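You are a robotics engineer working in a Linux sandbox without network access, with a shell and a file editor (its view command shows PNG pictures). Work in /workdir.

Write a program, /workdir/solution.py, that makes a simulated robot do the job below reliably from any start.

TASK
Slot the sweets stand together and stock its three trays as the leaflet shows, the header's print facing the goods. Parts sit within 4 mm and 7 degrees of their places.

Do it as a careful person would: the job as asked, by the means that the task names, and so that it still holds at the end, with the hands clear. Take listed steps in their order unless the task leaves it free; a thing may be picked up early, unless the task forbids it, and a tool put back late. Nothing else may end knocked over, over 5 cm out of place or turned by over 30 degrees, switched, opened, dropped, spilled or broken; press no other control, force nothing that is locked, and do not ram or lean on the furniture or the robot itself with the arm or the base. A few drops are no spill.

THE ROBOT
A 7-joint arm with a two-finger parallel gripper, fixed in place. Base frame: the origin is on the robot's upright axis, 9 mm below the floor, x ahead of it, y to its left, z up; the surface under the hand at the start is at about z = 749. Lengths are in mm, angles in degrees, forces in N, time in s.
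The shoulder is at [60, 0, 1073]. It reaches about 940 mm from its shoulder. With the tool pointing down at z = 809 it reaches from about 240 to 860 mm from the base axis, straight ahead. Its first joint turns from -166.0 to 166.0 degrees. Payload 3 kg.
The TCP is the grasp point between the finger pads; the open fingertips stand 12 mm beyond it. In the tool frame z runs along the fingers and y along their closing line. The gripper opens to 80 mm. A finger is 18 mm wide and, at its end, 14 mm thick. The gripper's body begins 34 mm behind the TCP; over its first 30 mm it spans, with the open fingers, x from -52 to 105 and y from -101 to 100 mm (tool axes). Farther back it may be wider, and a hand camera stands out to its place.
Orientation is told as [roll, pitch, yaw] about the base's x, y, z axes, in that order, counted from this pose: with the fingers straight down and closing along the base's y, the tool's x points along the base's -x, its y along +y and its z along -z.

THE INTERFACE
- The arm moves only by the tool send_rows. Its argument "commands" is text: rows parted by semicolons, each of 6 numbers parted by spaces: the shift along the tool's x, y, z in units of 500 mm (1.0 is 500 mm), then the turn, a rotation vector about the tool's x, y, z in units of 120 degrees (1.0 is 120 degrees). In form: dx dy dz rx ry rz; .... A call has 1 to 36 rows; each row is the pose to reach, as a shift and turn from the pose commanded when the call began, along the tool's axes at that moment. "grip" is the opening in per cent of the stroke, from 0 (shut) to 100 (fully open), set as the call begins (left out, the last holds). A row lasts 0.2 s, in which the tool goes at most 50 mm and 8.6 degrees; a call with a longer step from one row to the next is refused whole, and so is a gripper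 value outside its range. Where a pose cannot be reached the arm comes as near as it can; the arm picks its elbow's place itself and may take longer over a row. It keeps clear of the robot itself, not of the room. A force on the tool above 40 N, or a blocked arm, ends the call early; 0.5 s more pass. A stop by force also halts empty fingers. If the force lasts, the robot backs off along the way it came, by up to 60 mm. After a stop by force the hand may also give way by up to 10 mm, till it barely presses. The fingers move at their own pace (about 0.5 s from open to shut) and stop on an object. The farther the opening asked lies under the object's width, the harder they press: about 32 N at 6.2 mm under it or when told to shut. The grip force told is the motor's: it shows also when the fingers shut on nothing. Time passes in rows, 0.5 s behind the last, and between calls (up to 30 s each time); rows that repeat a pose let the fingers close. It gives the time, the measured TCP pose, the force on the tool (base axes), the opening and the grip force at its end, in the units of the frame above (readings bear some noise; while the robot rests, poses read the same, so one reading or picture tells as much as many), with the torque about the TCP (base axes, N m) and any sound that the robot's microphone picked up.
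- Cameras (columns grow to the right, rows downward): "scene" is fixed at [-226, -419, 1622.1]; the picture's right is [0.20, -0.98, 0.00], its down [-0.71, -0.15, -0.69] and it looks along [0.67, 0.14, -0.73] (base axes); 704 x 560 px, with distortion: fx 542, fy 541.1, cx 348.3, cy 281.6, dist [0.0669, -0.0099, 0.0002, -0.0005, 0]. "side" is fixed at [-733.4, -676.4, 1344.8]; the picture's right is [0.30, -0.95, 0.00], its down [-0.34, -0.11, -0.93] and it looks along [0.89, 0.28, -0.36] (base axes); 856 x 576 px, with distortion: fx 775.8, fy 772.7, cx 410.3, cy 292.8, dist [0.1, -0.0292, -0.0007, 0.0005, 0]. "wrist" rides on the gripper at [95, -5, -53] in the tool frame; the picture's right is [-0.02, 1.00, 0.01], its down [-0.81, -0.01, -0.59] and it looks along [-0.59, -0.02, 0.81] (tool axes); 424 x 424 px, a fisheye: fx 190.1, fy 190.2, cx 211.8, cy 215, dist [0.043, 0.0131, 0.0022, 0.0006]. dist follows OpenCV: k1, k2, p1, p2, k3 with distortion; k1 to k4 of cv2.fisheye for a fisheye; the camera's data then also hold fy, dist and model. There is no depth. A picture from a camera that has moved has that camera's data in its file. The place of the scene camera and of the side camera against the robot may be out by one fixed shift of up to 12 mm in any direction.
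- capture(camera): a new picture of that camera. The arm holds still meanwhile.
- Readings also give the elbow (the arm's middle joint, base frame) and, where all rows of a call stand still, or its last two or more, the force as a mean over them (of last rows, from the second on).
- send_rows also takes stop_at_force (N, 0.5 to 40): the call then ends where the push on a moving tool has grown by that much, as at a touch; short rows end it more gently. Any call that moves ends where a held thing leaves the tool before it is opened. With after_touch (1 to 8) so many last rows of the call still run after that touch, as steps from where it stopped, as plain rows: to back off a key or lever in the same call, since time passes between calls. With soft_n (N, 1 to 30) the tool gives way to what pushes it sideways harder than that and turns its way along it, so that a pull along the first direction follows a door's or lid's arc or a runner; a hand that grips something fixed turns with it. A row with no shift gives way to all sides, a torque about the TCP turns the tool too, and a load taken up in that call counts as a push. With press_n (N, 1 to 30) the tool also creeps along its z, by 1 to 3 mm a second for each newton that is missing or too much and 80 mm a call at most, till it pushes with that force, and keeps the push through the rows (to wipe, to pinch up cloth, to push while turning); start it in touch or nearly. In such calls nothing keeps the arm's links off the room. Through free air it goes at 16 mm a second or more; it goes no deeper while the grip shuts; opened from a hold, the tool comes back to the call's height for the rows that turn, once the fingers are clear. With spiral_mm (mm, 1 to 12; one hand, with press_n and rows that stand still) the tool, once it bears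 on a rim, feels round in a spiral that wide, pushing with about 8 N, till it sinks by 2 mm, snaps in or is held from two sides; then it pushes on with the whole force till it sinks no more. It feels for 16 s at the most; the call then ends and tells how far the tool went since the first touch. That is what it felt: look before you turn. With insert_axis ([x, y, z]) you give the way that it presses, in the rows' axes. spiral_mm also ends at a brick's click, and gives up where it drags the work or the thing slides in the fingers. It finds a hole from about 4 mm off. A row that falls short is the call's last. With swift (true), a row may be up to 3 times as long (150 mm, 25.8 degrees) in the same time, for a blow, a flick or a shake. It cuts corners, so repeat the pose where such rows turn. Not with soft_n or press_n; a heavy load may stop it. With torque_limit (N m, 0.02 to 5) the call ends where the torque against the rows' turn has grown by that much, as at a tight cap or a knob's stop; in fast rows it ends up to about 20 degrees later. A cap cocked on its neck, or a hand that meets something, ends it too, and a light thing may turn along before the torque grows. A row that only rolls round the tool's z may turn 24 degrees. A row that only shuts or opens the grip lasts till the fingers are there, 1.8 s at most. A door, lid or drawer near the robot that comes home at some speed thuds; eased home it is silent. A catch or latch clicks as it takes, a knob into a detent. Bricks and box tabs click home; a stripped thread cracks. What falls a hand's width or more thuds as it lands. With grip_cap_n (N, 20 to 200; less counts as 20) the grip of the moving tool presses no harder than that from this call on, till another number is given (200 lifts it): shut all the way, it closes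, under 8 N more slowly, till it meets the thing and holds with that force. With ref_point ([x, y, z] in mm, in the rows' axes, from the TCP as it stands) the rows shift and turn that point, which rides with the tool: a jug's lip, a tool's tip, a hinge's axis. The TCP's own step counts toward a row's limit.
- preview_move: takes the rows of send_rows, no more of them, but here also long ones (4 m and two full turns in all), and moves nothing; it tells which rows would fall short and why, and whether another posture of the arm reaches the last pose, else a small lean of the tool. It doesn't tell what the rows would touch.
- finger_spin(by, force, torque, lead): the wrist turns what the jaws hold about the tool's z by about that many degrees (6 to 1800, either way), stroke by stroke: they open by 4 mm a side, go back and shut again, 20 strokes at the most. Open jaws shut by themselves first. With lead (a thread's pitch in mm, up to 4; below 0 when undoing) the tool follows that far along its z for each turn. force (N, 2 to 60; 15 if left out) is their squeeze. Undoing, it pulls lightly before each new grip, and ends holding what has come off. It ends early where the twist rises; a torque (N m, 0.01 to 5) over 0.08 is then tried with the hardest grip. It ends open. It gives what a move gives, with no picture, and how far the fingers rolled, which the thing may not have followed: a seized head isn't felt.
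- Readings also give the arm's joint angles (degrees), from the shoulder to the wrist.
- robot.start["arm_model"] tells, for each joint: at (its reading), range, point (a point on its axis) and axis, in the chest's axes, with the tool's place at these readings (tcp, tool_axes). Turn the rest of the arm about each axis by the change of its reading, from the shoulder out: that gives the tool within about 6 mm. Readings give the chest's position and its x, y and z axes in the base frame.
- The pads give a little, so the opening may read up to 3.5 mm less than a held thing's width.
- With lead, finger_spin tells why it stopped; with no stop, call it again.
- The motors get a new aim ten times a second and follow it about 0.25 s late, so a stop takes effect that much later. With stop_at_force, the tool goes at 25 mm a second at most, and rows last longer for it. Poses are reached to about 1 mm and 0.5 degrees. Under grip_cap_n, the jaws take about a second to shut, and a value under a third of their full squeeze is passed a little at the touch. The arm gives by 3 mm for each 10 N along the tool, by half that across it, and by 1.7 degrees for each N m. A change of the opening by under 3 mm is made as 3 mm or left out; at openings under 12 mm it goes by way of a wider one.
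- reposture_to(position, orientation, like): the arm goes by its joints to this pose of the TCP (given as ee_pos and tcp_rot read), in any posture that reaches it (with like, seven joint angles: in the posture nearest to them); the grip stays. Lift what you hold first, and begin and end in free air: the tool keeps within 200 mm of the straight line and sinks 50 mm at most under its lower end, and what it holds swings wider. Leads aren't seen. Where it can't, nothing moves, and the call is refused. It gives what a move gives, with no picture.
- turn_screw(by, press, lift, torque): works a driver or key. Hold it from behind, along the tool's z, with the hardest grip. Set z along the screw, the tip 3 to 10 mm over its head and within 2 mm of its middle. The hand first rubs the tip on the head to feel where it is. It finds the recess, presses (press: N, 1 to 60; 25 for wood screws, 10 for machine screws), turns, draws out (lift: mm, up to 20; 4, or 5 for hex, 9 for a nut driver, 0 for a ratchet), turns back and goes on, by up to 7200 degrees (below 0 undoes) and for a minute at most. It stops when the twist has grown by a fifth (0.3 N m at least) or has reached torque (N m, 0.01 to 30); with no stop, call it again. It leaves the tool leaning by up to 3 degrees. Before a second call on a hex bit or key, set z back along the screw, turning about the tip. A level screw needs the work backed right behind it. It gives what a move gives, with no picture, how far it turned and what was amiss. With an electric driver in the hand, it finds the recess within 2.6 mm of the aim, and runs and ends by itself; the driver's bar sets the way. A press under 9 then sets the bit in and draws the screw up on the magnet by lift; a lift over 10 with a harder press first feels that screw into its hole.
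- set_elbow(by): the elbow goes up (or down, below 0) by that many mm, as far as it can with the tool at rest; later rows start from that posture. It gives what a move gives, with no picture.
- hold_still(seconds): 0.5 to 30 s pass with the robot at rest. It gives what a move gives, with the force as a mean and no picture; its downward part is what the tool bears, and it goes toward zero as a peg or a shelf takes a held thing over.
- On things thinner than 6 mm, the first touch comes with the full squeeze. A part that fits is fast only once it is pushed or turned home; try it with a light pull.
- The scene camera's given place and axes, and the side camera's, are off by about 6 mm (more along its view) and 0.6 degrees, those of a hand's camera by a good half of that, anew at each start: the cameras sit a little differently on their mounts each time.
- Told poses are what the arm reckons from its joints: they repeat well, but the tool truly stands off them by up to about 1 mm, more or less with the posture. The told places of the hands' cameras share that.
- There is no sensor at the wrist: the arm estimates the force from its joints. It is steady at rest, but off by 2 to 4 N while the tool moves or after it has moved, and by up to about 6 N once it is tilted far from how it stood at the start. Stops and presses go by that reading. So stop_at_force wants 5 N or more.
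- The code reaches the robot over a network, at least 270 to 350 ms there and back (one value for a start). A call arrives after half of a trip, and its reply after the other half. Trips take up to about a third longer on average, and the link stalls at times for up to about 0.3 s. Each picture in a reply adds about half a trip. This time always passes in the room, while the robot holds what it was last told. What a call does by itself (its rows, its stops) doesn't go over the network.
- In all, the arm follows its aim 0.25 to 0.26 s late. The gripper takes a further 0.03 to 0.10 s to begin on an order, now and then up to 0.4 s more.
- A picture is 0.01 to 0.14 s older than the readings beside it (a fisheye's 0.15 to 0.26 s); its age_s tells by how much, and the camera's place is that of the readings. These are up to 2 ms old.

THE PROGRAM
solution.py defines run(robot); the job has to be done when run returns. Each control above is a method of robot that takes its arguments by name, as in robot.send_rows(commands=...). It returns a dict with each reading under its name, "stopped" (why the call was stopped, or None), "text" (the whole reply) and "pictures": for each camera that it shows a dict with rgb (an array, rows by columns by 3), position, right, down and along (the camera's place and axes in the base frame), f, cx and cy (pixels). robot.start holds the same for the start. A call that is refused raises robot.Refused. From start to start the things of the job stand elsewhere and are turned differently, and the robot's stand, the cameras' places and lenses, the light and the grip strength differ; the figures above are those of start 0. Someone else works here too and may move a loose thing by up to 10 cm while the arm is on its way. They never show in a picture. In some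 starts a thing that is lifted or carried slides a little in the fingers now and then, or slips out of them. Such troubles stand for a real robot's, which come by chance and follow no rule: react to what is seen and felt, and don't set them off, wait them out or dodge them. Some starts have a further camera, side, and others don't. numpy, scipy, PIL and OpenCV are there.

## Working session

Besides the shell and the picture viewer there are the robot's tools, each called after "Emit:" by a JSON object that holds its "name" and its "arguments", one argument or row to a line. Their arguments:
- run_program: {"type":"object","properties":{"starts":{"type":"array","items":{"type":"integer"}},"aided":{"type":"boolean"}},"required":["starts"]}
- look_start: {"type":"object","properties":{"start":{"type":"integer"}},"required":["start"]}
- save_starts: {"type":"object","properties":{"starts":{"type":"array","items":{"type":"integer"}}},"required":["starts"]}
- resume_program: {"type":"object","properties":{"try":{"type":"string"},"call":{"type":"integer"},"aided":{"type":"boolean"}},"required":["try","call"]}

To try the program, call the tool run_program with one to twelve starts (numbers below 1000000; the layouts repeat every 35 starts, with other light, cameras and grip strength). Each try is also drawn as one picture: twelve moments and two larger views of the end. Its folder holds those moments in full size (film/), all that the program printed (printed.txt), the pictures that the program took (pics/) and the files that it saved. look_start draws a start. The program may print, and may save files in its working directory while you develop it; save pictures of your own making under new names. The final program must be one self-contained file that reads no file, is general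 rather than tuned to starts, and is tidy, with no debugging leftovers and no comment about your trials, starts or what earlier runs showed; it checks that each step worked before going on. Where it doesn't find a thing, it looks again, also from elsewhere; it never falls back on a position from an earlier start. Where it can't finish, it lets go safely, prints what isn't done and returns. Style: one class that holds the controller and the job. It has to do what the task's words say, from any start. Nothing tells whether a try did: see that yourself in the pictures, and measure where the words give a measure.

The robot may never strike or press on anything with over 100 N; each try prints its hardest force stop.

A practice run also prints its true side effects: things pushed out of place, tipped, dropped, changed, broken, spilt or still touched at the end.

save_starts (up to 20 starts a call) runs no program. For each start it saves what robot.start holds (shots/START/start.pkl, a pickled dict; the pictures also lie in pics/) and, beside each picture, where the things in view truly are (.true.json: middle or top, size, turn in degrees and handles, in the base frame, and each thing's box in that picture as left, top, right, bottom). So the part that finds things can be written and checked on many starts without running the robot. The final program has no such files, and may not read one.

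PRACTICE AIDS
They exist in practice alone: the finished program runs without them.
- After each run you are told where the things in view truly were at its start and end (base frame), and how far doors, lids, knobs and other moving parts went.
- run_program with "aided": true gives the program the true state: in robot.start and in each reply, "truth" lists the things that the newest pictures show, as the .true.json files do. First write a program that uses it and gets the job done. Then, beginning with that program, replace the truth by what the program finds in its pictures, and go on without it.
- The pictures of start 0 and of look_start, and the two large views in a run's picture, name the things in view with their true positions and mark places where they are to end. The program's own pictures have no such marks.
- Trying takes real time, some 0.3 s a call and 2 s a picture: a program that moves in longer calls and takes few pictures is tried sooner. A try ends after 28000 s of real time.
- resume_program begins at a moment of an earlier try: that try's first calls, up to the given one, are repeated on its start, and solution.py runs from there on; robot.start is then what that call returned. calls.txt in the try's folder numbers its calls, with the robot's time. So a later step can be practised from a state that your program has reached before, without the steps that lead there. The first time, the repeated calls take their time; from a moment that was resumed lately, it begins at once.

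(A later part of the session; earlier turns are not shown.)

```bash
cd /workdir && sed -n 520,980p solution.py
```

```text
        if self.held:
            self.held.pose = pose @ inv(self.tool) @ self.held.pose
        self.tool = pose

    def sized(self, pose):
        """The map from the drawing's sizes in a part's frame to the base frame."""
        return pose @ np.diag([self.scale] * 3 + [1])

    def centre(self, part):
        return carried(self.sized(part.pose), part.shape.size * Z / 2)

    def offset(self, x=0.0, y=0.0, z=0.0):
        """A shift by lengths of the drawing."""
        return shift(*self.scale * np.array([x, y, z]))

    def scaled(self, pose):
        """A pose whose shift is given in lengths of the drawing."""
        return shift(*(self.scale - 1) * pose[:3, 3]) @ pose

    def look(self, camera="wrist"):
        """A new picture, with its camera's pose and the pixels that show the room."""
        lens = self.robot.capture(camera=camera)["pictures"][camera]
        rgb = np.asarray(lens["rgb"], np.float32)
        told = camera_pose(lens)
        if camera == "wrist":
            self.note_tool(told @ inv(self.mount))
        rows, columns = np.indices(rgb.shape[:2])
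        ring = np.hypot(columns - lens["cx"], rows - lens["cy"]).astype(int)
        light = np.bincount(ring.ravel(), rgb.mean(2).ravel()) / np.bincount(ring.ravel()).clip(1)
        clear = np.pad((ring < np.flatnonzero(light > 15).max() - 4)[3:-3, 3:-3], 3)
        return Record(camera=camera, lens=lens, told=told, rgb=cv2.GaussianBlur(rgb, (0, 0), 0.6),
                      clear=clear.astype(np.uint8), tool=self.tool, opening=self.reading["width"])

    def eye(self, view):
        return view.told @ self.mount_error[view.camera]

    def pixels(self, view, points):
        return project(view.lens, carried(inv(self.eye(view)), points))

    def in_sight(self, view, points, parts):
        """Which of the points the picture shows, past the hand and the given parts."""
        eye = self.eye(view)[:3, 3]
        pixels = self.pixels(view, points).round().astype(int)
        columns, rows = pixels.clip(0, np.array(view.clear.shape[::-1]) - 1).T
        seen = view.clear[rows, columns] > 0
        bodies = [(view.tool, hand_boxes(view.opening)[:10] + [[-2], [2]])]
        for pose, boxes in bodies + [(self.sized(part.pose), part.shape.boxes) for part in parts]:
            back = inv(pose)
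            local, origin = carried(back, points[seen]), carried(back, eye)
            hidden = blocked([(boxes[:, 0].min(0), boxes[:, 1].max(0))], local, origin)
            hidden[hidden] = blocked(boxes, local[hidden], origin)
            seen[seen] = ~hidden
        return seen

    def edges(self, view, part, others):
        """The points on a part's edges that a picture shows, and the edges' directions."""
        points, ways, size = part.shape.points, part.shape.ways, part.shape.size
        pose = self.sized(part.pose)
        if part.shape.round:
            eye = carried(inv(pose), self.eye(view)[:3, 3])
            spread = np.degrees(np.arccos(min(1, size[0] / 2 / norm(eye[:2]))))
            line = np.linspace([size[0] / 2, 0, 2], [size[0] / 2, 0, size[2] - 2], 36)
            sides = [carried(turn(Z * (heading(eye) + a)), line) for a in (spread, -spread)]
            points, ways = np.vstack([points] + sides), np.vstack([ways, np.tile(Z, (72, 1))])
        points = carried(pose, points)
        seen = self.in_sight(view, points, others)
        return points[seen], ways[seen] @ part.pose[:3, :3].T

    def match(self, view, points, ways, reach):
        """For points on edges: how far off the picture's nearest edge is, in pixels, how much
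        that counts, and how the pixel moves across the edge when the point moves."""
        pixels = self.pixels(view, points)
        slopes = np.stack([self.pixels(view, points + 0.01 * e) - pixels for e in np.eye(3)], -1) * 100
        along = np.einsum("nij,nj->ni", slopes, ways)
        length = norm(along, axis=1) + 1e-9
        along /= length[:, None]
        across = along[:, ::-1] * [1, -1]
        steps = np.arange(-reach - 1, reach + 1.1, 0.5)
        line = pixels[:, None] + steps[:, None] * across[:, None]
        profile = sum(sample(view.rgb, line + k * along[:, None], cv2.INTER_CUBIC) for k in (-1, 0, 1)) / 3
        contrast = norm(profile[:, 2:] - profile[:, :-2], axis=2)
        contrast *= np.sqrt(100 / (profile.mean((1, 2)) + 15))[:, None]
        before, at, after, steps = contrast[:, :-2], contrast[:, 1:-1], contrast[:, 2:], steps[2:-2]
        merit = (at >= before) * (at > after) * np.sqrt((at - 2).clip(0)) * np.exp(-(steps / reach) ** 2)
        best = np.arange(len(points)), merit.argmax(1)
        before, at, after = before[best], at[best], after[best]
        miss = steps[best[1]] + (0.25 * (after - before) / (2 * at - before - after).clip(1e-6)).clip(-1, 1)
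        share = length.clip(0, 1)
        a, b = cKDTree(pixels).query_pairs(3, output_type="ndarray").T
        gap = abs(((pixels[a] - pixels[b]) * across[a]).sum(1))
        crowded = (gap > 0.4) & (gap < 2.5) & (abs((across[a] * across[b]).sum(1)) > 0.7)
        share[np.r_[a[crowded], b[crowded]]] *= 0.15
        return Record(miss=miss, share=share, sure=((at - 3) / 5).clip(0, 1) * (merit[best] > 0),
                      slope=np.einsum("ni,nij->nj", across, slopes))

    def fit(self, groups, views, spread, reaches=(8, 5, 3, 2, 2), pivot=None, rig=(0,) * 8):
        """Moves each rigid group of parts till its edges lie on those of the pictures.

        spread tells how far a group may be off along and about the axes of the pivot, which is its
        first part unless given. rig tells the same of the camera's mount, then of the kit's size
        and of the table's height. Gives for each group the share of its edges that was found."""
        moved = [part for group in groups for part in group]
        scene = moved + [part for part in self.parts if part not in moved]
        spreads = np.r_[rig, np.tile(spread, len(groups))]
        gone = np.zeros(len(spreads))
        for reach in reaches:
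            pivots = [levelled(group[0].pose) if pivot is None else pivot for group in groups]
            rows, matches, owners = [], [], []
            for view, (number, group) in itertools.product(views, enumerate(groups)):
                points, ways = map(np.vstack, zip(*[self.edges(view, p, scene) for p in group]))
                if len(points) < 6:
                    continue
                found = self.match(view, points, ways, reach)
                row = np.zeros((len(points), len(spreads)))
                for first, sign, frame in ((0, -1, self.eye(view)), (8 + 6 * number, 1, pivots[number])):
                    lever = np.radians(np.cross(points - frame[:3, 3], found.slope))
                    row[:, first:first + 6] = sign * np.hstack([found.slope @ frame[:3, :3], lever @ frame[:3, :3]])
                row[:, 6] = (found.slope * (points - pivots[number][:3, 3])).sum(1)
                row[:, 7] = found.slope[:, 2]
                rows.append(row * spreads)
                matches.append([found.miss, found.share, found.sure])
                owners.append(np.full(len(points), number))
            if not rows:
                return np.zeros(len(groups))
            rows, (miss, share, sure) = np.vstack(rows), np.hstack(matches)
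            left = miss
            for width in (0.6, 0.4, 0.25, 0.2):
                weighted = rows.T * share * sure / (1 + (left / (width * reach)) ** 2)
                step = np.linalg.solve(weighted @ rows + np.eye(len(gone)), weighted @ miss - gone)
                left = miss - rows @ step
            gone += step
            step *= spreads
            self.mount_error[views[0].camera] = self.mount_error[views[0].camera] @ motion(step[:6])
            self.scale *= 1 + step[6]
            self.table += step[7]
            for group, frame, six in zip(groups, pivots, step[8:].reshape(-1, 6)):
                change = shift(z=step[7]) @ about(frame, motion(six))
                for part in group:
                    part.pose = change @ shift(*step[6] * (part.pose - frame)[:3, 3]) @ part.pose
        owners = np.concatenate(owners)
        hits = np.bincount(owners, share * sure * (abs(left) < 1), len(groups))
        return hits / (np.bincount(owners, share, len(groups)) + 3)

    def refit(self, group, views, spread, far=15):
        """Fits a group anew. Long edges and rows of pockets also fit elsewhere along their length, so
        shifts that way are tried too; the far ones only if the fit is doubtful."""
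        poses, size = [part.pose for part in group], group[0].shape.size[:2]
        best = None
        for slip in sorted(range(-far, far + 1, 5), key=abs) if size.max() > 100 else (0,):
            if best and best[0] > (0.8 if abs(slip) > 15 else 0.92):
                break
            set_poses(group, [shift(*slip * poses[0][:3, size.argmax()]) @ pose for pose in poses])
            quality = self.fit([group], views, spread, NEAR)[0] - 0.05 * bool(slip) - 0.06 * (abs(slip) > 15)
            if best is None or quality > best[0]:
                best = quality, [part.pose for part in group]
        set_poses(group, best[1])
        return best[0]

    def plan_view(self, views, grid, height):
        """The pictures laid on a level plane: their tints, their weights and the edges' directions."""
        points = grid + Z * (self.table + height * self.scale)
        coarse = points[::3, ::3]
        screens = [part for part in self.parts if part.shape in (LEAFLET, HEADER)]
        tints, weights, edges = [], [], 0
        for view in views:
            rgb = sample(view.rgb, self.pixels(view, points))
            seen = self.in_sight(view, coarse.reshape(-1, 3), screens).reshape(coarse.shape[:2])
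            rays = self.eye(view)[:3, 3] - coarse
            weight = cv2.erode(seen.astype(np.uint8), None) * (
                view.lens["f"] ** 2 * rays[..., 2] / norm(rays, axis=2) ** 3).clip(0, 1) ** 1.5
            weight = cv2.resize(weight.astype(np.float32), rgb.shape[1::-1])
            slope = cv2.Sobel(rgb, -1, 1, 0) + 1j * cv2.Sobel(rgb, -1, 0, 1)
            edges = edges + weight * (slope ** 2).sum(2) / ((abs(slope) ** 2).sum(2) + 35 * (rgb.mean(2) + 15))
            tints.append(tint(rgb))
            weights.append(weight)
        total = sum(weights) + 1e-4
        return Record(tints=np.array(tints), weights=np.array(weights) / total, edges=edges / total)

    def search(self, views, centre, radius, wanted, cell=3.0, count=4):
        """The likeliest poses on the table for each wanted thing, the best first, with a score.

        A wanted thing has edge points with their directions, level patches of known colour and the
        headings to be tried."""
        line = np.arange(-radius, radius, cell)
        grid = np.stack(np.meshgrid(centre[0] + line, centre[1] + line, [0]), -1)[:, :, 0]
        plans = {}

        def plan(height):
            if height not in plans:
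                plans[height] = self.plan_view(views, grid, height)
            return plans[height]

        def gather(image, points, weights, yaw):
            cells = carried(turn(Z * yaw), points)[:, :2] * self.scale / cell
            half = int(abs(cells).max()) + 2
            kernel = np.zeros((2 * half + 1,) * 2, np.float32)
            for corner in itertools.product((0, 1), repeat=2):
                near = np.floor(cells).astype(int) + corner
                np.add.at(kernel, tuple(near.T[::-1] + half), weights * (1 - abs(cells - near)).prod(1))
            return cv2.filter2D(image, -1, kernel, borderType=cv2.BORDER_CONSTANT)

        results = []
        for thing in wanted:
            heights = thing.points[:, 2].round()
            alike = [(plan(h).weights * likeness(plan(h).tints, colour)).sum(0)
                     for points, colour in thing.patches for h in [points[0, 2].round()]]
            best, best_yaw = np.zeros((2,) + grid.shape[:2], np.float32)
            for yaw in thing.yaws:
                ways = ((thing.ways @ [1, 1j, 0]) * np.exp(1j * np.radians(yaw + 90))) ** 2 / len(heights)
                score = sum(gather(half(plan(h).edges).astype(np.float32), thing.points[heights == h],
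                                   half(ways[heights == h]), yaw)
                            for h in np.unique(heights) for half in (np.real, np.imag))
                for image, (points, _) in zip(alike, thing.patches):
                    score *= gather(image, points, 1 / len(points), yaw)
                best_yaw[score > best] = yaw
                best = np.maximum(best, score)
            for part in self.parts:
                best[norm(grid[..., :2] - part.pose[:2, 3], axis=2) < 20 * (part.name in GOODS)] = 0
            found = []
            for _ in range(count):
                row, column = np.unravel_index(best.argmax(), best.shape)
                pose = shift(*grid[row, column] + Z * self.table) @ turn(Z * best_yaw[row, column])
                found.append((float(best[row, column]), pose))
                cv2.circle(best, (int(column), int(row)), int(22 / cell), 0, -1)
            results.append(found)
        return results

    def unknown_edges(self, views, place, radius=260, cell=1.7):
        """Points round a place at which most of the pictures show the same edge, though no known
        thing is there. A pixel counts only for the best point along its ray."""
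        line = np.arange(-radius, radius, cell)
        grid = np.stack(np.meshgrid(place[0] + line, place[1] + line, [self.table]), -1)[:, :, 0]
        found = []
        for height in range(0, 250, 2):
            total = 0
            for view in views:
                rgb = sample(view.rgb, self.pixels(view, grid + height * Z))
                slope = np.dstack([cv2.Sobel(rgb, -1, 1, 0), cv2.Sobel(rgb, -1, 0, 1)])
                total += slope / np.sqrt(cv2.dilate((slope ** 2).sum(2), None) + 25 * (rgb.mean(2) + 15))[..., None]
            votes = norm(total, axis=2) / len(views)
            found.append(np.dstack([grid + height * Z, votes])[votes > 0.55])
        points, votes = np.vstack(found)[:, :3], np.vstack(found)[:, 3]
        wins = 0
        for view in views:
            columns, rows = self.pixels(view, points).round().astype(int).clip(0, len(view.rgb) - 1).T
            best = np.zeros(view.clear.shape)
            np.maximum.at(best, (rows, columns), votes)
            wins += (votes > cv2.dilate(best, None)[rows, columns] - 0.03) & self.in_sight(view, points, [])
        points = points[(wins > len(views) / 2) & (points[:, 2] > self.table + 3)]
        for part in self.parts:
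            points = points[depth_in(part.shape.boxes, carried(inv(self.sized(part.pose)), points)) < -5]
        return points[::len(points) // 20000 + 1]

    def lay_on(self, model, cloud):
        """Poses that lay the upper edges of a model on a cloud of points: for each side up, the
        best few of many random ones, each improved by random steps."""
        random, cell, middle = np.random.default_rng(0), 3, model.size * Z / 2
        corner = cloud.min(0) - 30
        cells = ((cloud - corner) / cell).astype(int)
        empty = np.ones(cells.max(0) + 10, bool)
        empty[tuple(cells.T)] = False
        distance = distance_transform_edt(empty, cell)
        body = shape([block(0, 0, *model.size[:2], 0, model.size[2])]) if model.round else model

        def turns(guesses):
            return Rotation.from_euler("xyz", guesses[:, 3:], degrees=True).as_matrix()

        def nearness(guesses, points, reach):
            places = points @ turns(guesses).transpose(0, 2, 1) + guesses[:, None, :3]
            gaps = distance[tuple(((places - corner) / cell).astype(int).clip(0, cells.max(0) + 9).T)]
            return (1 / (1 + (gaps / reach) ** 2)).mean(0)

        for side in map(turn, [0 * X, 90 * X, 180 * X, -90 * X, 90 * Y, -90 * Y]):
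            upper = body.points[depth_in(body.boxes, body.points + side[2, :3]) < -0.5]
            upper = upper[~blocked(body.boxes, upper, 1e4 * side[2, :3])]
            points = carried(side, random.choice(upper, 80) - middle) * self.scale
            guesses = random.normal(size=(20000, 6)) * [0, 0, 0, 15, 15, 360]
            guesses[:, :3] = random.choice(cloud, 20000) - np.einsum("nij,nj->ni", turns(guesses), random.choice(points, 20000))
            for count, reach in [(600, 10), (200, 5), (40, 3)]:
                guesses = guesses[np.argsort(-nearness(guesses, points, reach))[:count]]
                for _ in range(50):
                    moved = guesses + random.normal(size=guesses.shape) * random.uniform(0, reach, (count, 1))
                    better = nearness(moved, points, reach) > nearness(guesses, points, reach)
                    guesses[better] = moved[better]
            for _ in range(3):
                if len(guesses):
                    best = guesses[[nearness(guesses, points, 3).argmax()]]
                    guesses = guesses[norm((guesses - best)[:, :3], axis=1) > 15]
                    pose = shift(*best[0, :3])
                    pose[:3, :3] = turns(best)[0]
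                    yield pose @ side @ self.offset(*-middle)

    def lay_on_colour(self, name, views, place, radius=260, cell=5):
        """The best fitting poses of a tube that has its plain upper end at that point round a place
        at which the pictures show most of its colour, apart from the goods that are known."""
        line = np.arange(-radius, radius, cell)
        grid = place + np.stack(np.meshgrid(line, line, np.arange(15, 200, cell)), -1).reshape(len(line), -1, 3)
        total = 0
        for view in views:
            alike = likeness(tint(view.rgb), COLOURS[name])
            for part in self.parts:
                if part.name in GOODS:
                    pixels = self.pixels(view, carried(self.sized(part.pose), part.shape.points))
                    cv2.fillConvexPoly(alike, cv2.convexHull(pixels.astype(np.int32)), 0)
            total += sample(cv2.GaussianBlur(alike, (0, 0), 4), self.pixels(view, grid))
        spot = shift(*grid.reshape(-1, 3)[total.argmax()])
        tubes = [new_part(name, spot @ turn(tilt(up)) @ self.offset(z=-0.75 * TUBE.size[2])) for up in directions(0.5)]
        tubes.sort(key=lambda tube: -self.fit([[tube]], views, (8, 8, 8, 25, 25, 25), (8, 6, 5, 4, 3), spot)[0])
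        return [tube.pose for tube in tubes[:10]]

    @staticmethod
    def outline(model, colour, level=0):
        """What to search for to find a thing by its top, when it stands so high over the table."""
        top = (model.points[:, 2] > model.size[2] - 0.1) & (abs(model.ways[:, 2]) < 0.1)
        step = 180 if model.round else np.clip(600 / model.size[:2].max(), 2.5, 12)
        return Record(points=model.points[top] + level * Z, ways=model.ways[top],
                      patches=[(top_face(model) + level * Z, colour)], yaws=np.arange(0, 180, step))

    # ---------------------------------------------------------------------------------- moving

    def stance(self, pose):
        """A tool pose as the arm sees it: radius, bearing, height, two leans and the twist."""
        way = pose[:3, 3] - self.shoulder
        local = turn(-heading(way) * Z) @ pose @ FINGERS_DOWN
        lean = tilt(local[:3, 2])
        twist = wrapped(heading((turn(-lean) @ local)[:3, 0]) - MID_TWIST) + MID_TWIST
        return np.array([norm(way[:2]), heading(way), way[2], lean[0], lean[1], twist])

    def present_stance(self):
        """The tool's stance, with the twist counted the way round that the wrist has gone."""
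        stance = self.stance(self.tool)
        stance[5] -= 360 * round((stance[5] + self.reading["joint angles"][6]) / 360)
        return stance

    def posed(self, stance):
        radius, bearing, height, sideways, inward, twist = stance
        return (shift(*self.shoulder) @ turn(bearing * Z) @ shift(radius, 0, height)
                @ turn([sideways, inward, 0]) @ turn(twist * Z) @ FINGERS_DOWN)

    def arm(self, pose):
        """Where the top of the hand, the wrist and the elbow are at a tool pose."""
        top = carried(pose, -HAND_LENGTH * Z)
        across = np.cross(pose[:3, 2], np.cross(pose[:3, 2], top - self.shoulder))
        wrist = top + WRIST_OFFSET * across / norm(across)
        way = wrist - self.shoulder
        span = norm(way)
        bend = np.arccos(np.clip((UPPER_ARM ** 2 + span ** 2 - FOREARM ** 2) / (2 * UPPER_ARM * span), -1, 1))
        up = Z - way * way[2] / span ** 2
        return top, wrist, self.shoulder + UPPER_ARM * (np.cos(bend) * way / span + np.sin(bend) * up / norm(up))

    def strain(self, pose):
        """A cost that grows as a tool pose nears the arm's limits, and is endless beyond them."""
        _, wrist, elbow = self.arm(pose)
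        _, bearing, _, sideways, inward, twist = self.stance(pose)
        span = norm(wrist - self.shoulder)
        ahead, _, up = carried(turn(-bearing * Z), wrist - elbow)
        bend = np.degrees(np.arctan2(ahead, -up)) - FOREARM_KINK + inward
        swing = np.degrees(np.arctan2(abs(sideways), max(abs(bend), 12)))
        wound = swing + abs(twist - MID_TWIST)
        slack = min(SPAN[1] - span, span - SPAN[0], bend - LEAST_BEND - 0.6 * abs(sideways),
                    TWIST - max(0, span - 600) / 6 - wound)
        if slack <= 0:
            return np.inf
        return 25 / (slack + 5) + swing / 15 + abs(twist) / 200 + max(0, wound - EASY_TWIST) / 4 + 6 * (bend < 5)

    def within_reach(self, stance):
        """The stance, moved in or out as far as it takes for the arm to span it."""
        stance = np.array(stance, float)
        for _ in range(3):
            span = norm(self.arm(self.posed(stance))[1] - self.shoulder)
            stance[0] += np.clip(span, *SPAN) - span
        return stance

    def relief(self, margin, without=None, floor=0):
        """A map of how high things stand over the table, each of them widened by a margin."""
        columns = []
        for part in self.parts:
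            if part is not without:
                corners = carried(self.sized(part.pose), box_corners(part.shape.boxes))
                columns += [corners.reshape(-1, 3)] if part.shape.round else list(corners)
        heights = np.zeros((2 * ROOM, 2 * ROOM), np.float32)
        for corners in sorted(columns, key=lambda corners: corners[:, 2].max()):
            outline = cv2.convexHull(((corners[:, :2] + ROOM) * 16).astype(np.int32))
            height = corners[:, 2].max() - self.table
            cv2.fillConvexPoly(heights, outline, height, shift=4)
            cv2.polylines(heights, [outline], True, height, 2 * margin - 1, shift=4)
        return Record(heights=heights, margin=margin, floor=floor)

    def overlap(self, relief, points):
        """How far the points have to rise to be clear of everything by the map's margin."""
        columns, rows = (points[:, :2] + ROOM + 0.5).astype(int).clip(0, 2 * ROOM - 1).T
        return (relief.heights[rows, columns].clip(relief.floor) - points[:, 2]).max() + self.table + relief.margin

    def bulk(self, pose, opening):
        """Points on the hand and the forearm at a tool pose."""
        top, wrist, elbow = self.arm(pose)
        forearm, left = np.linspace(wrist, elbow, 9)[:5], np.cross(Z, wrist - self.shoulder)
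        links = np.vstack([top, forearm, forearm + FOREARM_BULGE * left / norm(left)])
        return np.vstack([carried(pose, hand_skin(round(opening))), (links[:, None] + LINK).reshape(-1, 3)])

    def stepped(self, goal, point=(0, 0, 0), weights=np.eye(2), give=0.3):
        """The motors go by whole millimetres along the base's axes and by TURN_STEP about them.
        Gives the pose on that grid which takes a point of the tool nearest to where the goal has it."""
        angles = amount(goal @ inv(self.tool))[3:]
        options = []
        for turns in itertools.product((-1, 0, 1), repeat=3):
            turned = ((angles / TURN_STEP).round() + turns) * TURN_STEP
            pose = about(shift(*self.tool[:3, 3]), turn(turned)) @ self.tool
            way = carried(goal, point) - carried(pose, point)
            for steps in way.round() + list(itertools.product((-1, 0, 1), (-1, 0, 1), [0])):
                options.append((norm(np.r_[weights @ (steps - way)[:2], (turned - angles) / give]), shift(*steps) @ pose))
        return min(options, key=lambda option: option[0])[1]

    def note(self, reading):
        """Takes in what the robot tells after a move."""
        self.reading = reading
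        self.note_tool(told_pose(reading))
        if self.held and (reading["width"] < 1.5 or "left the tool" in reading["text"]):
            part, self.held = self.held, None
            self.parts.remove(part)
            raise Setback(f"the {part.name} slipped out")

    def send(self, poses, **options):
        """Takes the tool through the poses. Tells whether it got to the end."""
        for first in range(0, len(poses), 30):
            rows = [amount(inv(self.tool) @ pose) / ROW_UNITS for pose in poses[first:first + 30]]
            self.note(self.robot.send_rows(
                commands="; ".join(" ".join(f"{v:.6f}" for v in row) for row in rows), **options))
            if self.reading["stopped"] or "out of reach" in self.reading["text"]:
                return False
        return True

    def slide(self, *goals, step=20, **options):
        """Takes the tool to the goals in straight lines."""
        poses = [self.tool]
        for goal in goals:
            start = poses[-1]
            way = amount(inv(start) @ goal)
            count = int(max(norm(way[:3]) / step, norm(way[3:]) / min(step, 7.5))) + 1
            poses += [start @ motion(way * (k + 1) / count) for k in range(count)]
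        return self.send(poses[1:] + poses[-1:], **options)

    def set_fingers(self, opening, **options):
        self.send([self.tool] * 5, grip=min(100.0, 100 * opening / STROKE), **options)

    def route(self, goal):
        """Poses straight up and over everything in the way, and those slowly down to a goal.
        It stays above the ceiling, the height of those things that may be anywhere."""
        relief = self.relief(TRAVEL_MARGIN, self.held, self.ceiling)
        load = np.zeros((0, 3))
        if self.held:
            load = carried(inv(self.tool) @ self.sized(self.held.pose), skin(self.held.shape.boxes, 8))
        start, end = self.present_stance(), self.stance(goal)
        way = end - start
        length = norm([way[0], np.radians(way[1]) * max(start[0], end[0]), way[2]])
        path = np.linspace(start, end, int(max(length / 30, (abs(way[1] + way[5]) + norm(way[3:5])) / 6)) + 2)
        for stance in path:
            for _ in range(2):
                stance[:] = self.within_reach(stance)
                pose = self.posed(stance)
                points = np.vstack([self.bulk(pose, self.reading["width"]), carried(pose, load)])
```

```bash
cd /workdir && sed -n 980,1420p solution.py
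```

```text
                points = np.vstack([self.bulk(pose, self.reading["width"]), carried(pose, load)])
                stance[2] += max(0, self.overlap(relief, points))
        path[:, 2] = arch(path[:, 2])
        rise, fall = [np.linspace(low, [*low[:2], high[2], *low[3:]], int(abs(high[2] - low[2]) / step) + 2)
                      for low, high, step in ((start, path[0], 40), (end, path[-1], 12))]
        over, down = [[self.posed(self.within_reach(stance)) for stance in stances]
                      for stances in ([*rise[1:-1], *path], fall[-2:0:-1])]
        return over, down + [goal]

    def travel(self, goal):
        """Takes the tool to a goal. The elbow drifts aside as the arm works, so it is set right at times."""
        if not self.held and abs(self.reading["joint angles"][2]) > 60:
            self.unwind()
        for _ in range(3):
            over, down = self.route(goal)
            if self.slide(*over, step=45):
                if norm(self.reading["elbow"] - self.arm(self.tool)[2]) > 90:
                    self.note(self.robot.set_elbow(by=150))
                if self.slide(*down, step=45):
                    return
            if self.reading["stopped"]:
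                break
            self.unwind()
        raise Setback("the arm did not get where it should")

    def rest_pose(self, twist=0.0):
        bearing = np.clip(self.stance(self.tool)[1], -90, 90)
        return self.posed([500, bearing, self.table + 480 - self.shoulder[2], 0, 0, twist])

    def unwind(self):
        """Gives the arm its plain posture back, high above the table. If the wrist is at its limits,
        the arm is raised from the shoulder."""
        stance = self.present_stance()
        over, down = self.route(self.rest_pose(stance[5] / 2))
        self.slide(*over, *down)
        if self.tool[2, 3] < self.table + 360:
            if self.reading["stopped"]:
                raise Setback("the arm is stuck")
            raised = about(shift(*self.shoulder) @ turn(stance[1] * Z), turn(-25 * Y)) @ self.tool
            self.reposture(raised, self.reading["joint angles"])
        self.reposture(self.rest_pose(), [stance[1], 0, 0, 105, 0, 75, 0])

    def reposture(self, pose, joints):
        angles = Rotation.from_matrix((pose @ FINGERS_DOWN)[:3, :3]).as_euler("xyz", degrees=True)
        self.note(self.robot.reposture_to(position=pose[:3, 3].tolist(), orientation=angles.tolist(),
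                                          like=[float(angle) for angle in joints]))

    def vantage(self, target, distance, twist=0.0, sideways=0.0, inward=0.0):
        """A free tool pose from which the hand's camera looks at a point."""
        pose = self.posed([0, heading(target - self.shoulder), 0, sideways, inward, twist])
        pose = shift(*target - carried(pose, CAMERA + distance * SIGHT)) @ pose
        relief = self.relief(2 * TRAVEL_MARGIN, self.held, self.ceiling)
        for _ in range(2):
            pose = self.posed(self.within_reach(self.stance(pose)))
            pose = shift(z=max(0, self.overlap(relief, self.bulk(pose, STROKE)))) @ pose
        return pose

    def look_from(self, pose):
        self.travel(pose)
        return self.look()

    # --------------------------------------------------------------------------------- finding

    def sweep(self, radius=500, twist=0):
        """Pictures of the whole table, which lies round the middle of the scene camera's view."""
        bearing = heading(self.middle - self.shoulder)
        aside = 55 if self.stance(self.tool)[1] < bearing else -55
        height = self.table + 370 - self.shoulder[2]
        return [self.look_from(self.posed([radius, angle, height, 0, 0, twist]))
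                for angle in np.linspace(*np.clip([bearing - aside, bearing + aside], -BEARING, BEARING), 6)]

    def survey(self):
        """Finds every thing of the job, with more pictures from elsewhere for those that are missed."""
        self.set_fingers(STROKE)
        views = self.sweep()
        self.parts = []
        sweeps = [(620, 60), (420, -60)]
        for what, find in [("base", self.find_base), ("leaflet", self.find_leaflet),
                           ("base's front", self.measure_base), ("rack", self.find_rack),
                           ("trays and goods", self.find_loose), ("order of the goods", self.read_leaflet)]:
            while not find(views):
                if not sweeps:
                    raise Setback(f"cannot make out the {what}")
                views += self.sweep(*sweeps.pop(0))
        self.area = Delaunay([part.pose[:2, 3] for part in self.parts])
        self.list_steps()

    def find_base(self, views):
        found, = self.search(views, self.middle, 480, [self.outline(BASE, COLOURS["base"])], cell=6)
        self.base = new_part("base", found[0][1])
        self.base.seat = np.eye(4)
        return self.fit([[self.base]], views, (20, 20, 0, 0, 0, 5), WIDE, rig=RIG)[0] > 0.5

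    def find_leaflet(self, views):
        """Finds the sheet by its lower edge. Its size is its own, and is kept in its pose."""
        scale, tries = self.scale, []
        for size in SHEET_SIZES / scale:
            width = SHEET_WIDTH * size
            ends = np.vstack([patch(10, side * (width / 2 + 25), 12, 14, 0) for side in (1, -1)])
            wanted = Record(points=np.linspace(-Y, Y, 200) * width / 2, ways=np.tile(Y, (200, 1)),
                            yaws=np.arange(0, 360, 2.5), patches=[
                                (patch(10, 0, 12, width - 30, 0), COLOURS["paper"]),
                                (patch(-14, 0, 12, width, 0), COLOURS["table"]), (ends, COLOURS["table"])])
            for _, pose in self.search(views, self.base.pose[:3, 3], 850, [wanted], cell=5, count=6)[0]:
                self.scale = scale * size
                sheet = new_part("leaflet", pose @ turn(-SHEET_SLOPE * Y))
                quality, = self.fit([[sheet]], views, (15, 15, 15, 2, 4, 2), WIDE, rig=(0,) * 6 + (0.04, 0))
                sheet.pose[:3, :3] *= self.scale / scale
                self.scale = scale
                tries.append((quality, sheet))
        quality, self.leaflet = max(tries, key=lambda one: one[0])
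        if quality > 0.65:
            self.parts.append(self.leaflet)
        return quality > 0.65

    def measure_base(self, views):
        """Looks at the base from all sides, which calibrates the camera and shows the front's red strip."""
        views += [self.look_from(self.vantage(self.base.pose[:3, 3], *how)) for how in [
            (300, 180), (300, 90), (340, 0, 25), (340, 0, 0, -25), (340, 0, -25), (300, -90)]]
        quality, = self.fit([[self.base]], views, (20, 20, 0, 0, 0, 5), WIDE, rig=RIG)
        strip = np.linspace([-100.5, -100, 9], [-100.5, 100, 9], 20)
        front, back = [self.shows(views, self.base, carried(turn(a * Z), strip), "print") for a in (0, 180)]
        if back > front:
            self.base.pose = self.base.pose @ turn(180 * Z)
        if quality > 0.6:
            self.parts.append(self.base)
        return quality > 0.6

    def colours(self, views, part, points):
        """The tints of those points of a part that the pictures show."""
        points = carried(self.sized(part.pose), points)
        return np.vstack([tint(sample(view.rgb, self.pixels(view, points[None]))[0])[
            self.in_sight(view, points, [part] + self.parts)] for view in views])

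    def shows(self, views, part, points, colour):
        """How much the points of a part look like a colour, from 0 to 1."""
        alike = likeness(self.colours(views, part, points), COLOURS[colour])
        return alike.sum() / (len(alike) + 1)

    def nearest(self, views, pose, count=6):
        """The pictures that show a place best."""
        place = pose[None, :3, 3]
        return sorted(views, key=lambda view: (not self.in_sight(view, place, [])[0],
                                               norm(self.eye(view)[:3, 3] - place)))[:count]

    def find_rack(self, views):
        """Finds the header by its top edge and tries the ways in which the boards can stand beside it."""
        wanted = self.outline(HEADER, COLOURS["wood"], RACK_FLOOR)
        wanted.patches = [(patch(0, 0, 2, 260, 85), COLOURS["wood"])]
        tries = []
        for _, pose in self.search(views, self.base.pose[:3, 3], 650, [wanted], count=6)[0]:
            near = self.nearest(views, pose)
            for side, way in itertools.product((0, 180), repeat=2):
                rack = pose @ turn(side * Z) @ self.offset(-RACK_PITCH)
                slots = [rack @ self.offset(x * RACK_PITCH, 0, RACK_FLOOR) for x in (1, 0, -1)]
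                group = [new_part("rack", rack), new_part("header", slots[0])]
                group += [new_part("side board", slot @ turn((90 + way) * Z)) for slot in slots[1:]]
                tries.append((self.fit([group], near, (10, 15, 0, 0, 0, 3), (8, 5, 3, 2))[0], group, near))
        _, group, near = max(tries, key=lambda one: one[0])
        qualities = self.fit([[part] for part in group], near, (3, 3, 0, 0, 0, 0.5), (4, 3, 2, 2))
        if qualities.min() < 0.3:
            return False
        self.parts += group
        self.rack = group[0]
        self.faced(group[1], views)
        return True

    def print_side(self, views, header):
        """Above 0 if the print is on the header's front as it is posed, below 0 if on its back."""
        face = carried(shift(-2.3, 0, 60) @ turn(90 * Y), patch(0, 0, 50, 220, 0))
        front, back = [self.shows(views, header, points, "print") - self.shows(views, header, points, "wood")
                       for points in (face, face * [-1, 1, 1])]
        return front - back

    def faced(self, part, views):
        """The part; if it is the header, posed so that the print is on its front."""
        if part.shape is HEADER and self.print_side(views, part) < 0:
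            part.pose = part.pose @ turn(180 * Z)
        return part

    def missing(self, names):
        return Counter(names) - Counter(part.name for part in self.parts)

    def find_loose(self, views, centre=None, radius=700):
        """Finds the trays and goods on the table that are not known: first those that stand, then
        those that lie. Tells whether all are known now."""
        for lying, least in [(False, 0.8), (True, 0.62)]:
            ways = [(name, np.eye(4), SHAPES[name]) for name in self.missing(LOOSE)]
            ways += [(name, *fall) for name in self.missing(GOODS) if lying for fall in falls(SHAPES[name])]
            wanted = [self.outline(body, COLOURS[name], -SHAPES[name].round * pose[2, 3]) for name, pose, body in ways]
            tries = []
            for (name, pose, _), found in zip(ways, self.search(views, self.middle if centre is None else centre, radius, wanted)):
                for score, spot in found:
                    if score > 0.1:
                        part = new_part(name, spot @ self.scaled(pose))
                        tries.append((score, self.settle(part, self.nearest(views, spot)), part))
            self.admit([(score * quality ** 2, part) for score, quality, part in tries if quality > least])
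        return not self.missing(LOOSE)

    def find_fallen(self, views, place):
        """Finds things that are not known, however they lie, in pictures from all round a place."""
        cloud, tries = self.unknown_edges(views, place), []
        for name in self.missing(SLOTTED + LOOSE) if len(cloud) else ():
            points = cloud
            if name in LOOSE:
                alike = [sample(cv2.dilate(likeness(tint(view.rgb), COLOURS[name]), None, iterations=2),
                                self.pixels(view, cloud[None]))[0] for view in views]
                points = cloud[np.mean(alike, 0) > 0.3]
            poses = list(self.lay_on(SHAPES[name], points)) if len(points) > 20 else []
            for pose in poses + (self.lay_on_colour(name, views, place) if SHAPES[name].round else []):
                part = new_part(name, pose)
                quality, = self.fit([[part]], views, (8,) * 6, (4, 3, 2, 2), shift(*self.centre(part)))
                lowest = carried(self.sized(part.pose), part.shape.points)[:, 2].min()
                if (quality > 0.8 and lowest > self.table - 4 and not (name in GOODS and part.pose[2, 2] < -0.9)
                        and len(self.showing([part], views, len(part.shape.points) / 2)) > 2):
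                    tries.append((quality, self.faced(part, views)))
        self.admit(tries)

    def admit(self, tries):
        """Takes the best of the rated parts as found, as far as they are missing and their place is free."""
        for _, part in sorted(tries, key=lambda one: -one[0]):
            if self.missing(SLOTTED + LOOSE)[part.name] and not any(self.in_place_of(part, other) for other in self.parts):
                self.parts.append(part)
                if part.name in GOODS and not upright(part.pose):
                    self.find_top(part)

    def in_place_of(self, part, other):
        """Whether a part would be where another one is. Goods may have given way a little."""
        depth = 8 if other.name in GOODS else 4
        return (norm(self.centre(part) - self.centre(other)) < 15
                or self.clash(part, other, depth) or self.clash(other, part, depth))

    def fit_resting(self, part, views, spread):
        """Fits a part where it rests. In their slots, the boards and the header can lean either way."""
        home, fits = part.pose, []
        for lean in (0, 2, -2) if part.name in SLOTTED else (0,):
            part.pose = home @ turn(lean * (X if part.shape is BOARD else Y))
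            fits.append((self.fit([[part]], views, spread, NEAR)[0] - 0.03 * bool(lean), part.pose))
        quality, part.pose = max(fits, key=lambda one: one[0])
        return quality

    def fit_askew(self, part, views):
        """Fits a part as if it had not gone all the way into its place. Gives the best quality and pose."""
        how, home, fits = HANDLING[part.shape], part.pose, []
        rim = how.gates[-1].rim
        for lift, angles in [(rim / 2, how.askew), (rim / 2, -how.askew), (rim, 0 * X)]:
            part.pose = home @ motion([0, 0, lift, *angles])
            fits.append((self.refit([part], views, (2,) * 6), part.pose))
        part.pose = home
        return max(fits, key=lambda one: one[0])

    def find_slotted(self, views):
        """Looks in all slots for the boards and the header that are not known."""
        for name in self.missing(SLOTTED).elements():
            poses = [self.rack.pose @ self.offset(x * RACK_PITCH, 0, RACK_FLOOR) @ turn((a + 90 * (name != "header")) * Z)
                     for x in (1, 0, -1) for a in (0, 180)]
            tries = []
            for pose in poses + [self.base.pose @ seat for other, seat in self.open_frame() if other == name]:
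                part, near = new_part(name, pose), self.nearest(views, pose, 3)
                askew = self.fit_askew(part, near)[1]
                for start, spread, bonus in [(pose, HANDLING[part.shape].rest, 0.1), (askew, (2,) * 6, 0)]:
                    part = new_part(name, start)
                    self.refit([part], near, spread)
                    quality, = self.fit([[part]], near, spread)
                    if quality > 0.7 and not any(self.clash(part, other, -8) for other in self.parts if other.name in SLOTTED):
                        tries.append((quality + bonus, part))
            if tries:
                self.parts.append(self.faced(max(tries, key=lambda one: one[0])[1], views))

    def settle(self, part, views):
        """Fits a thing that the search has turned up. What has fallen over may lean on something."""
        quality, = self.fit([[part]], views, (8, 8, 0, 0, 0, 8), (3, 2, 2))
        if not upright(part.pose):
            flat = quality, part.pose
            leaning = self.fit([[part]], views, (8,) * 6)[0] - 0.1, part.pose
            quality, part.pose = max(flat, leaning, key=lambda one: one[0])
        return quality

    def find_top(self, part):
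        """Looks at lying goods from both sides to tell by their print which end is their top."""
        depth, width, height = part.shape.size
        views = [self.look_from(self.vantage(self.centre(part), 220, *how)) for how in [(0, 0, 20), (80, 20), (-80, -20)]]
        self.fit([[part]], views, (2,) * 6, NEAR)
        band = np.linspace([depth / 2 + 0.3, -width / 4, 0], [depth / 2 + 0.3, width / 4, 0], 9) * [1, not part.shape.round, 1]
        band = np.vstack([carried(turn(a * Z), band) for a in HANDLING[part.shape].twins])
        marked, plain = [norm(self.colours(views, part, band + share * height * Z) - tint(COLOURS[part.name]), axis=1)
                         for share in (MARKS[part.name], 1 - MARKS[part.name])]
        if len(marked) and len(plain) and marked.mean() < plain.mean():
            part.pose = part.pose @ self.offset(z=height) @ turn(180 * X)

    def clash(self, part, other, depth):
        """Whether a part would be in another one by more than a depth."""
        points = carried(inv(self.sized(other.pose)) @ self.sized(part.pose),
                         np.vstack([skin(part.shape.boxes, 12), part.shape.boxes.mean(1)]))
        return depth_in(other.shape.boxes, points).max() > depth

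    def read_leaflet(self, views):
        """Reads off the leaflet's view from above which goods go into which pocket."""
        panel = carried(self.sized(self.leaflet.pose), PANEL)
        view = self.look_from(self.vantage(panel, 230, inward=-15))
        self.fit([[self.leaflet]], [view], (6, 6, 6, 1, 2, 1), WIDE)

        def printed(points):
            return sample(view.rgb, self.pixels(view, carried(self.sized(self.leaflet.pose), points)))

        paper = np.median(printed(PANEL + patch(0, 65, 60, 6, 0)[None])[0], axis=0)
        spot = patch(0, 0, 4, 8, 0)
        readings = []
        for slip in itertools.product(range(-9, 10), range(-9, 10), [0]):
            stock, worst = [], 0
            for tier in TIERS:
                spots = PANEL + slip + PANEL_SCALE * np.array([[[tier.x, y, 0]] for y in tier.pockets]) + spot
                seen = tint(printed(spots) * 255 / paper)
                unlike = norm(seen[:, None] - tint([[COLOURS[name]] for name in tier.stock]), axis=3).mean(2)
                pockets, goods = linear_sum_assignment(unlike)
                stock.append([tier.stock[k] for k in goods])
                worst += unlike[pockets, goods].mean() / len(TIERS)
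            readings.append((worst, stock))
        worst, self.stock = min(readings)
        return worst < 0.3

    def stand(self):
        return [part for part in self.parts if part.seat is not None]

    def group_of(self, part):
        """The part with all that moves with it; what stands on the table comes first."""
        racked = [self.rack] + [p for p in self.parts if p.name in SLOTTED and p.seat is None
                                and upright(p.pose) and norm((p.pose - self.rack.pose)[:3, 3]) < 45]
        return next((group for group in (self.stand(), racked) if part in group), [part])

    def showing(self, group, views, least):
        """The pictures that should show more than so many edge points of a group."""
        return [view for view in views if sum(len(self.edges(view, part, self.parts)[0]) for part in group) > least]

    def strays(self, views, place, radius):
        """Fits the things round a place anew, and gives the groups that the pictures show to have gone.
        A small error of height counts for much from close by, so a poor fit is tried again with that free.
        From afar the base and the rack half fit beside their places, so more is asked of them."""
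        gone = []
        for part in self.parts:
            group = self.group_of(part)
            if part in (self.leaflet, self.held, *group[1:]) or norm(part.pose[:2, 3] - place[:2]) > radius:
                continue
            poses = [p.pose for p in group]
            near = self.nearest(self.showing(group, views, sum(len(p.shape.points) for p in group) / 4), part.pose)
            least = 0.7 if part in (self.base, self.rack) and len(views) > 1 else 0.5
            if near and self.refit(group, near, ON_TABLE, 100) < least:
                set_poses(group, poses)
                if self.fit([group], near, (1, 1, 3, 0, 0, 1), NEAR)[0] < 0.7:
                    gone.append(group)
                set_poses(group, poses)
        return gone

    def follow(self, group, views):
        """Finds the stand or the rack again after it has been moved."""
        back = inv(self.sized(group[0].pose))
        points = np.vstack([carried(back @ self.sized(p.pose), p.shape.points) for p in group])
        ways = np.vstack([p.shape.ways @ (inv(group[0].pose) @ p.pose)[:3, :3].T for p in group])
        level = (abs(ways[:, 2]) < 0.1) & (points[:, 2] > 10)
        points[:, 2] = (points[:, 2] / 3).round() * 3
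        wanted = Record(points=points[level], ways=ways[level], patches=[],
                        yaws=heading(group[0].pose[:3, 0]) + np.arange(-60, 61, 2.5))
        seats = [inv(group[0].pose) @ part.pose for part in group]
        tries = []
        for _, pose in [(0, group[0].pose), *self.search(views, group[0].pose[:3, 3], 300, [wanted], count=6)[0]]:
            copy = [new_part(part.name, pose @ seat) for part, seat in zip(group, seats)]
            known, self.parts = self.parts, [part for part in self.parts if part not in group]
            quality, = self.fit([copy], views, ON_TABLE)
            tries.append((quality * bool(self.showing(copy, views, len(points) / 6)), copy))
            self.parts = known
        quality, copy = max(tries, key=lambda one: one[0])
        if quality > 0.5:
            set_poses(group, [part.pose for part in copy])
        return quality > 0.5

    def take_stock(self, place):
        """Looks round a place, then farther afield, till every thing is known again."""
        place, self.ceiling = np.array([*place[:2], self.table]), STAND_HEIGHT
        views = [self.look_from(self.vantage(place, 320, twist)) for twist in (90, 0, -70)]
        for sweep, spot in [(None, place), ((500, 0), self.base.pose[:3, 3]), ((620, 60), self.rack.pose[:3, 3])]:
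            views += self.sweep(*sweep) if sweep else []
            gone = self.strays(views, place, np.inf if sweep else 250)
            self.parts = [part for part in self.parts if [part] not in gone or part in (self.base, self.rack)]
            lost = [group[0] for group in gone
                    if group[0] in self.parts and not self.follow(group, self.nearest(views, group[0].pose))]
            if self.base in lost:
                continue
            self.ceiling = GOODS_HEIGHT
            for part in self.group_of(self.rack):
                self.refit([part], self.nearest(views, part.pose), ON_TABLE if part is self.rack else HANDLING[part.shape].rest)
            self.find_slotted(views)
            self.find_loose(views, *(self.middle, 700) if sweep else (place, 300))
            if self.missing(LOOSE + SLOTTED) and not self.held:
                self.set_fingers(STROKE)
                ring = [self.look_from(self.vantage(spot, 400, twist)) for twist in range(-95, 181, 55)]
                self.find_fallen(ring, spot)
                views += ring
            if not lost and not self.missing(LOOSE + SLOTTED):
                return
        if self.base in lost:
            raise Setback("cannot find the stand")

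    # -------------------------------------------------------------------------------- planning

    def access(self, reliefs, pose, width, plays, drop=0.0):
        """The cheapest way to have the hand round a part at a tool pose: its cost, the fingers'
        opening and how far above the pose the hand has to stay. The hand comes from straight
        above, so its fingers have to be nearly level with each other."""
        slant = abs(pose[2, 1])
        strain = max(self.strain(pose), self.strain(shift(z=HOVER + 20) @ pose)) + 20 * slant if slant < 0.35 else np.inf
        strain += sum(15 * (norm(amount(inv(other) @ pose)) < 20) for other in self.thwarted)
        ways = [(np.inf, 0, 0)]
        for play in plays if strain < np.inf else ():
            opening = np.clip(width + play, 12.5, STROKE)
            points = self.bulk(pose, opening)
            rise = max(0, self.overlap(reliefs[0], points))
            if rise <= drop:
                tight = sum(3 * (self.overlap(relief, points) - relief.margin > rise) for relief in reliefs[1:])
                ways.append((strain + tight + rise / 2 + 16 / play, opening, rise))
        return min(ways)

    def plan(self, part, goal, start=None):
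        """The best way to hold a part both where it is and at a goal, or None. The fingertips may
        graze what a fallen part lies on."""
        how = HANDLING[part.shape]
        start = part.pose if start is None else start
        graze, drop = 2 * (not upright(start)), max(how.drop, 2 * (not upright(goal)))
        reliefs = [self.relief(margin, part) for margin in (1, 3, 7)]
        best = None
        for way in sorted(how.holds, key=lambda way: way.cost):
            bound = (best.cost if best else np.inf) - way.cost
            pose, width = self.offset(*way.place) @ way.pose, way.width * self.scale
            if bound < 3:
                break
            (taking, opening, _), first = min(
                (self.access(reliefs, start @ turn(a * Z) @ pose, width, (18, 12, 6), graze), a) for a in how.twins)
            if taking >= bound:
                continue
            (putting, release, rise), last = min(
                (self.access(reliefs, goal @ turn(a * Z) @ pose, width, (10, 5), drop), a) for a in how.twins)
            if taking + putting < bound:
```

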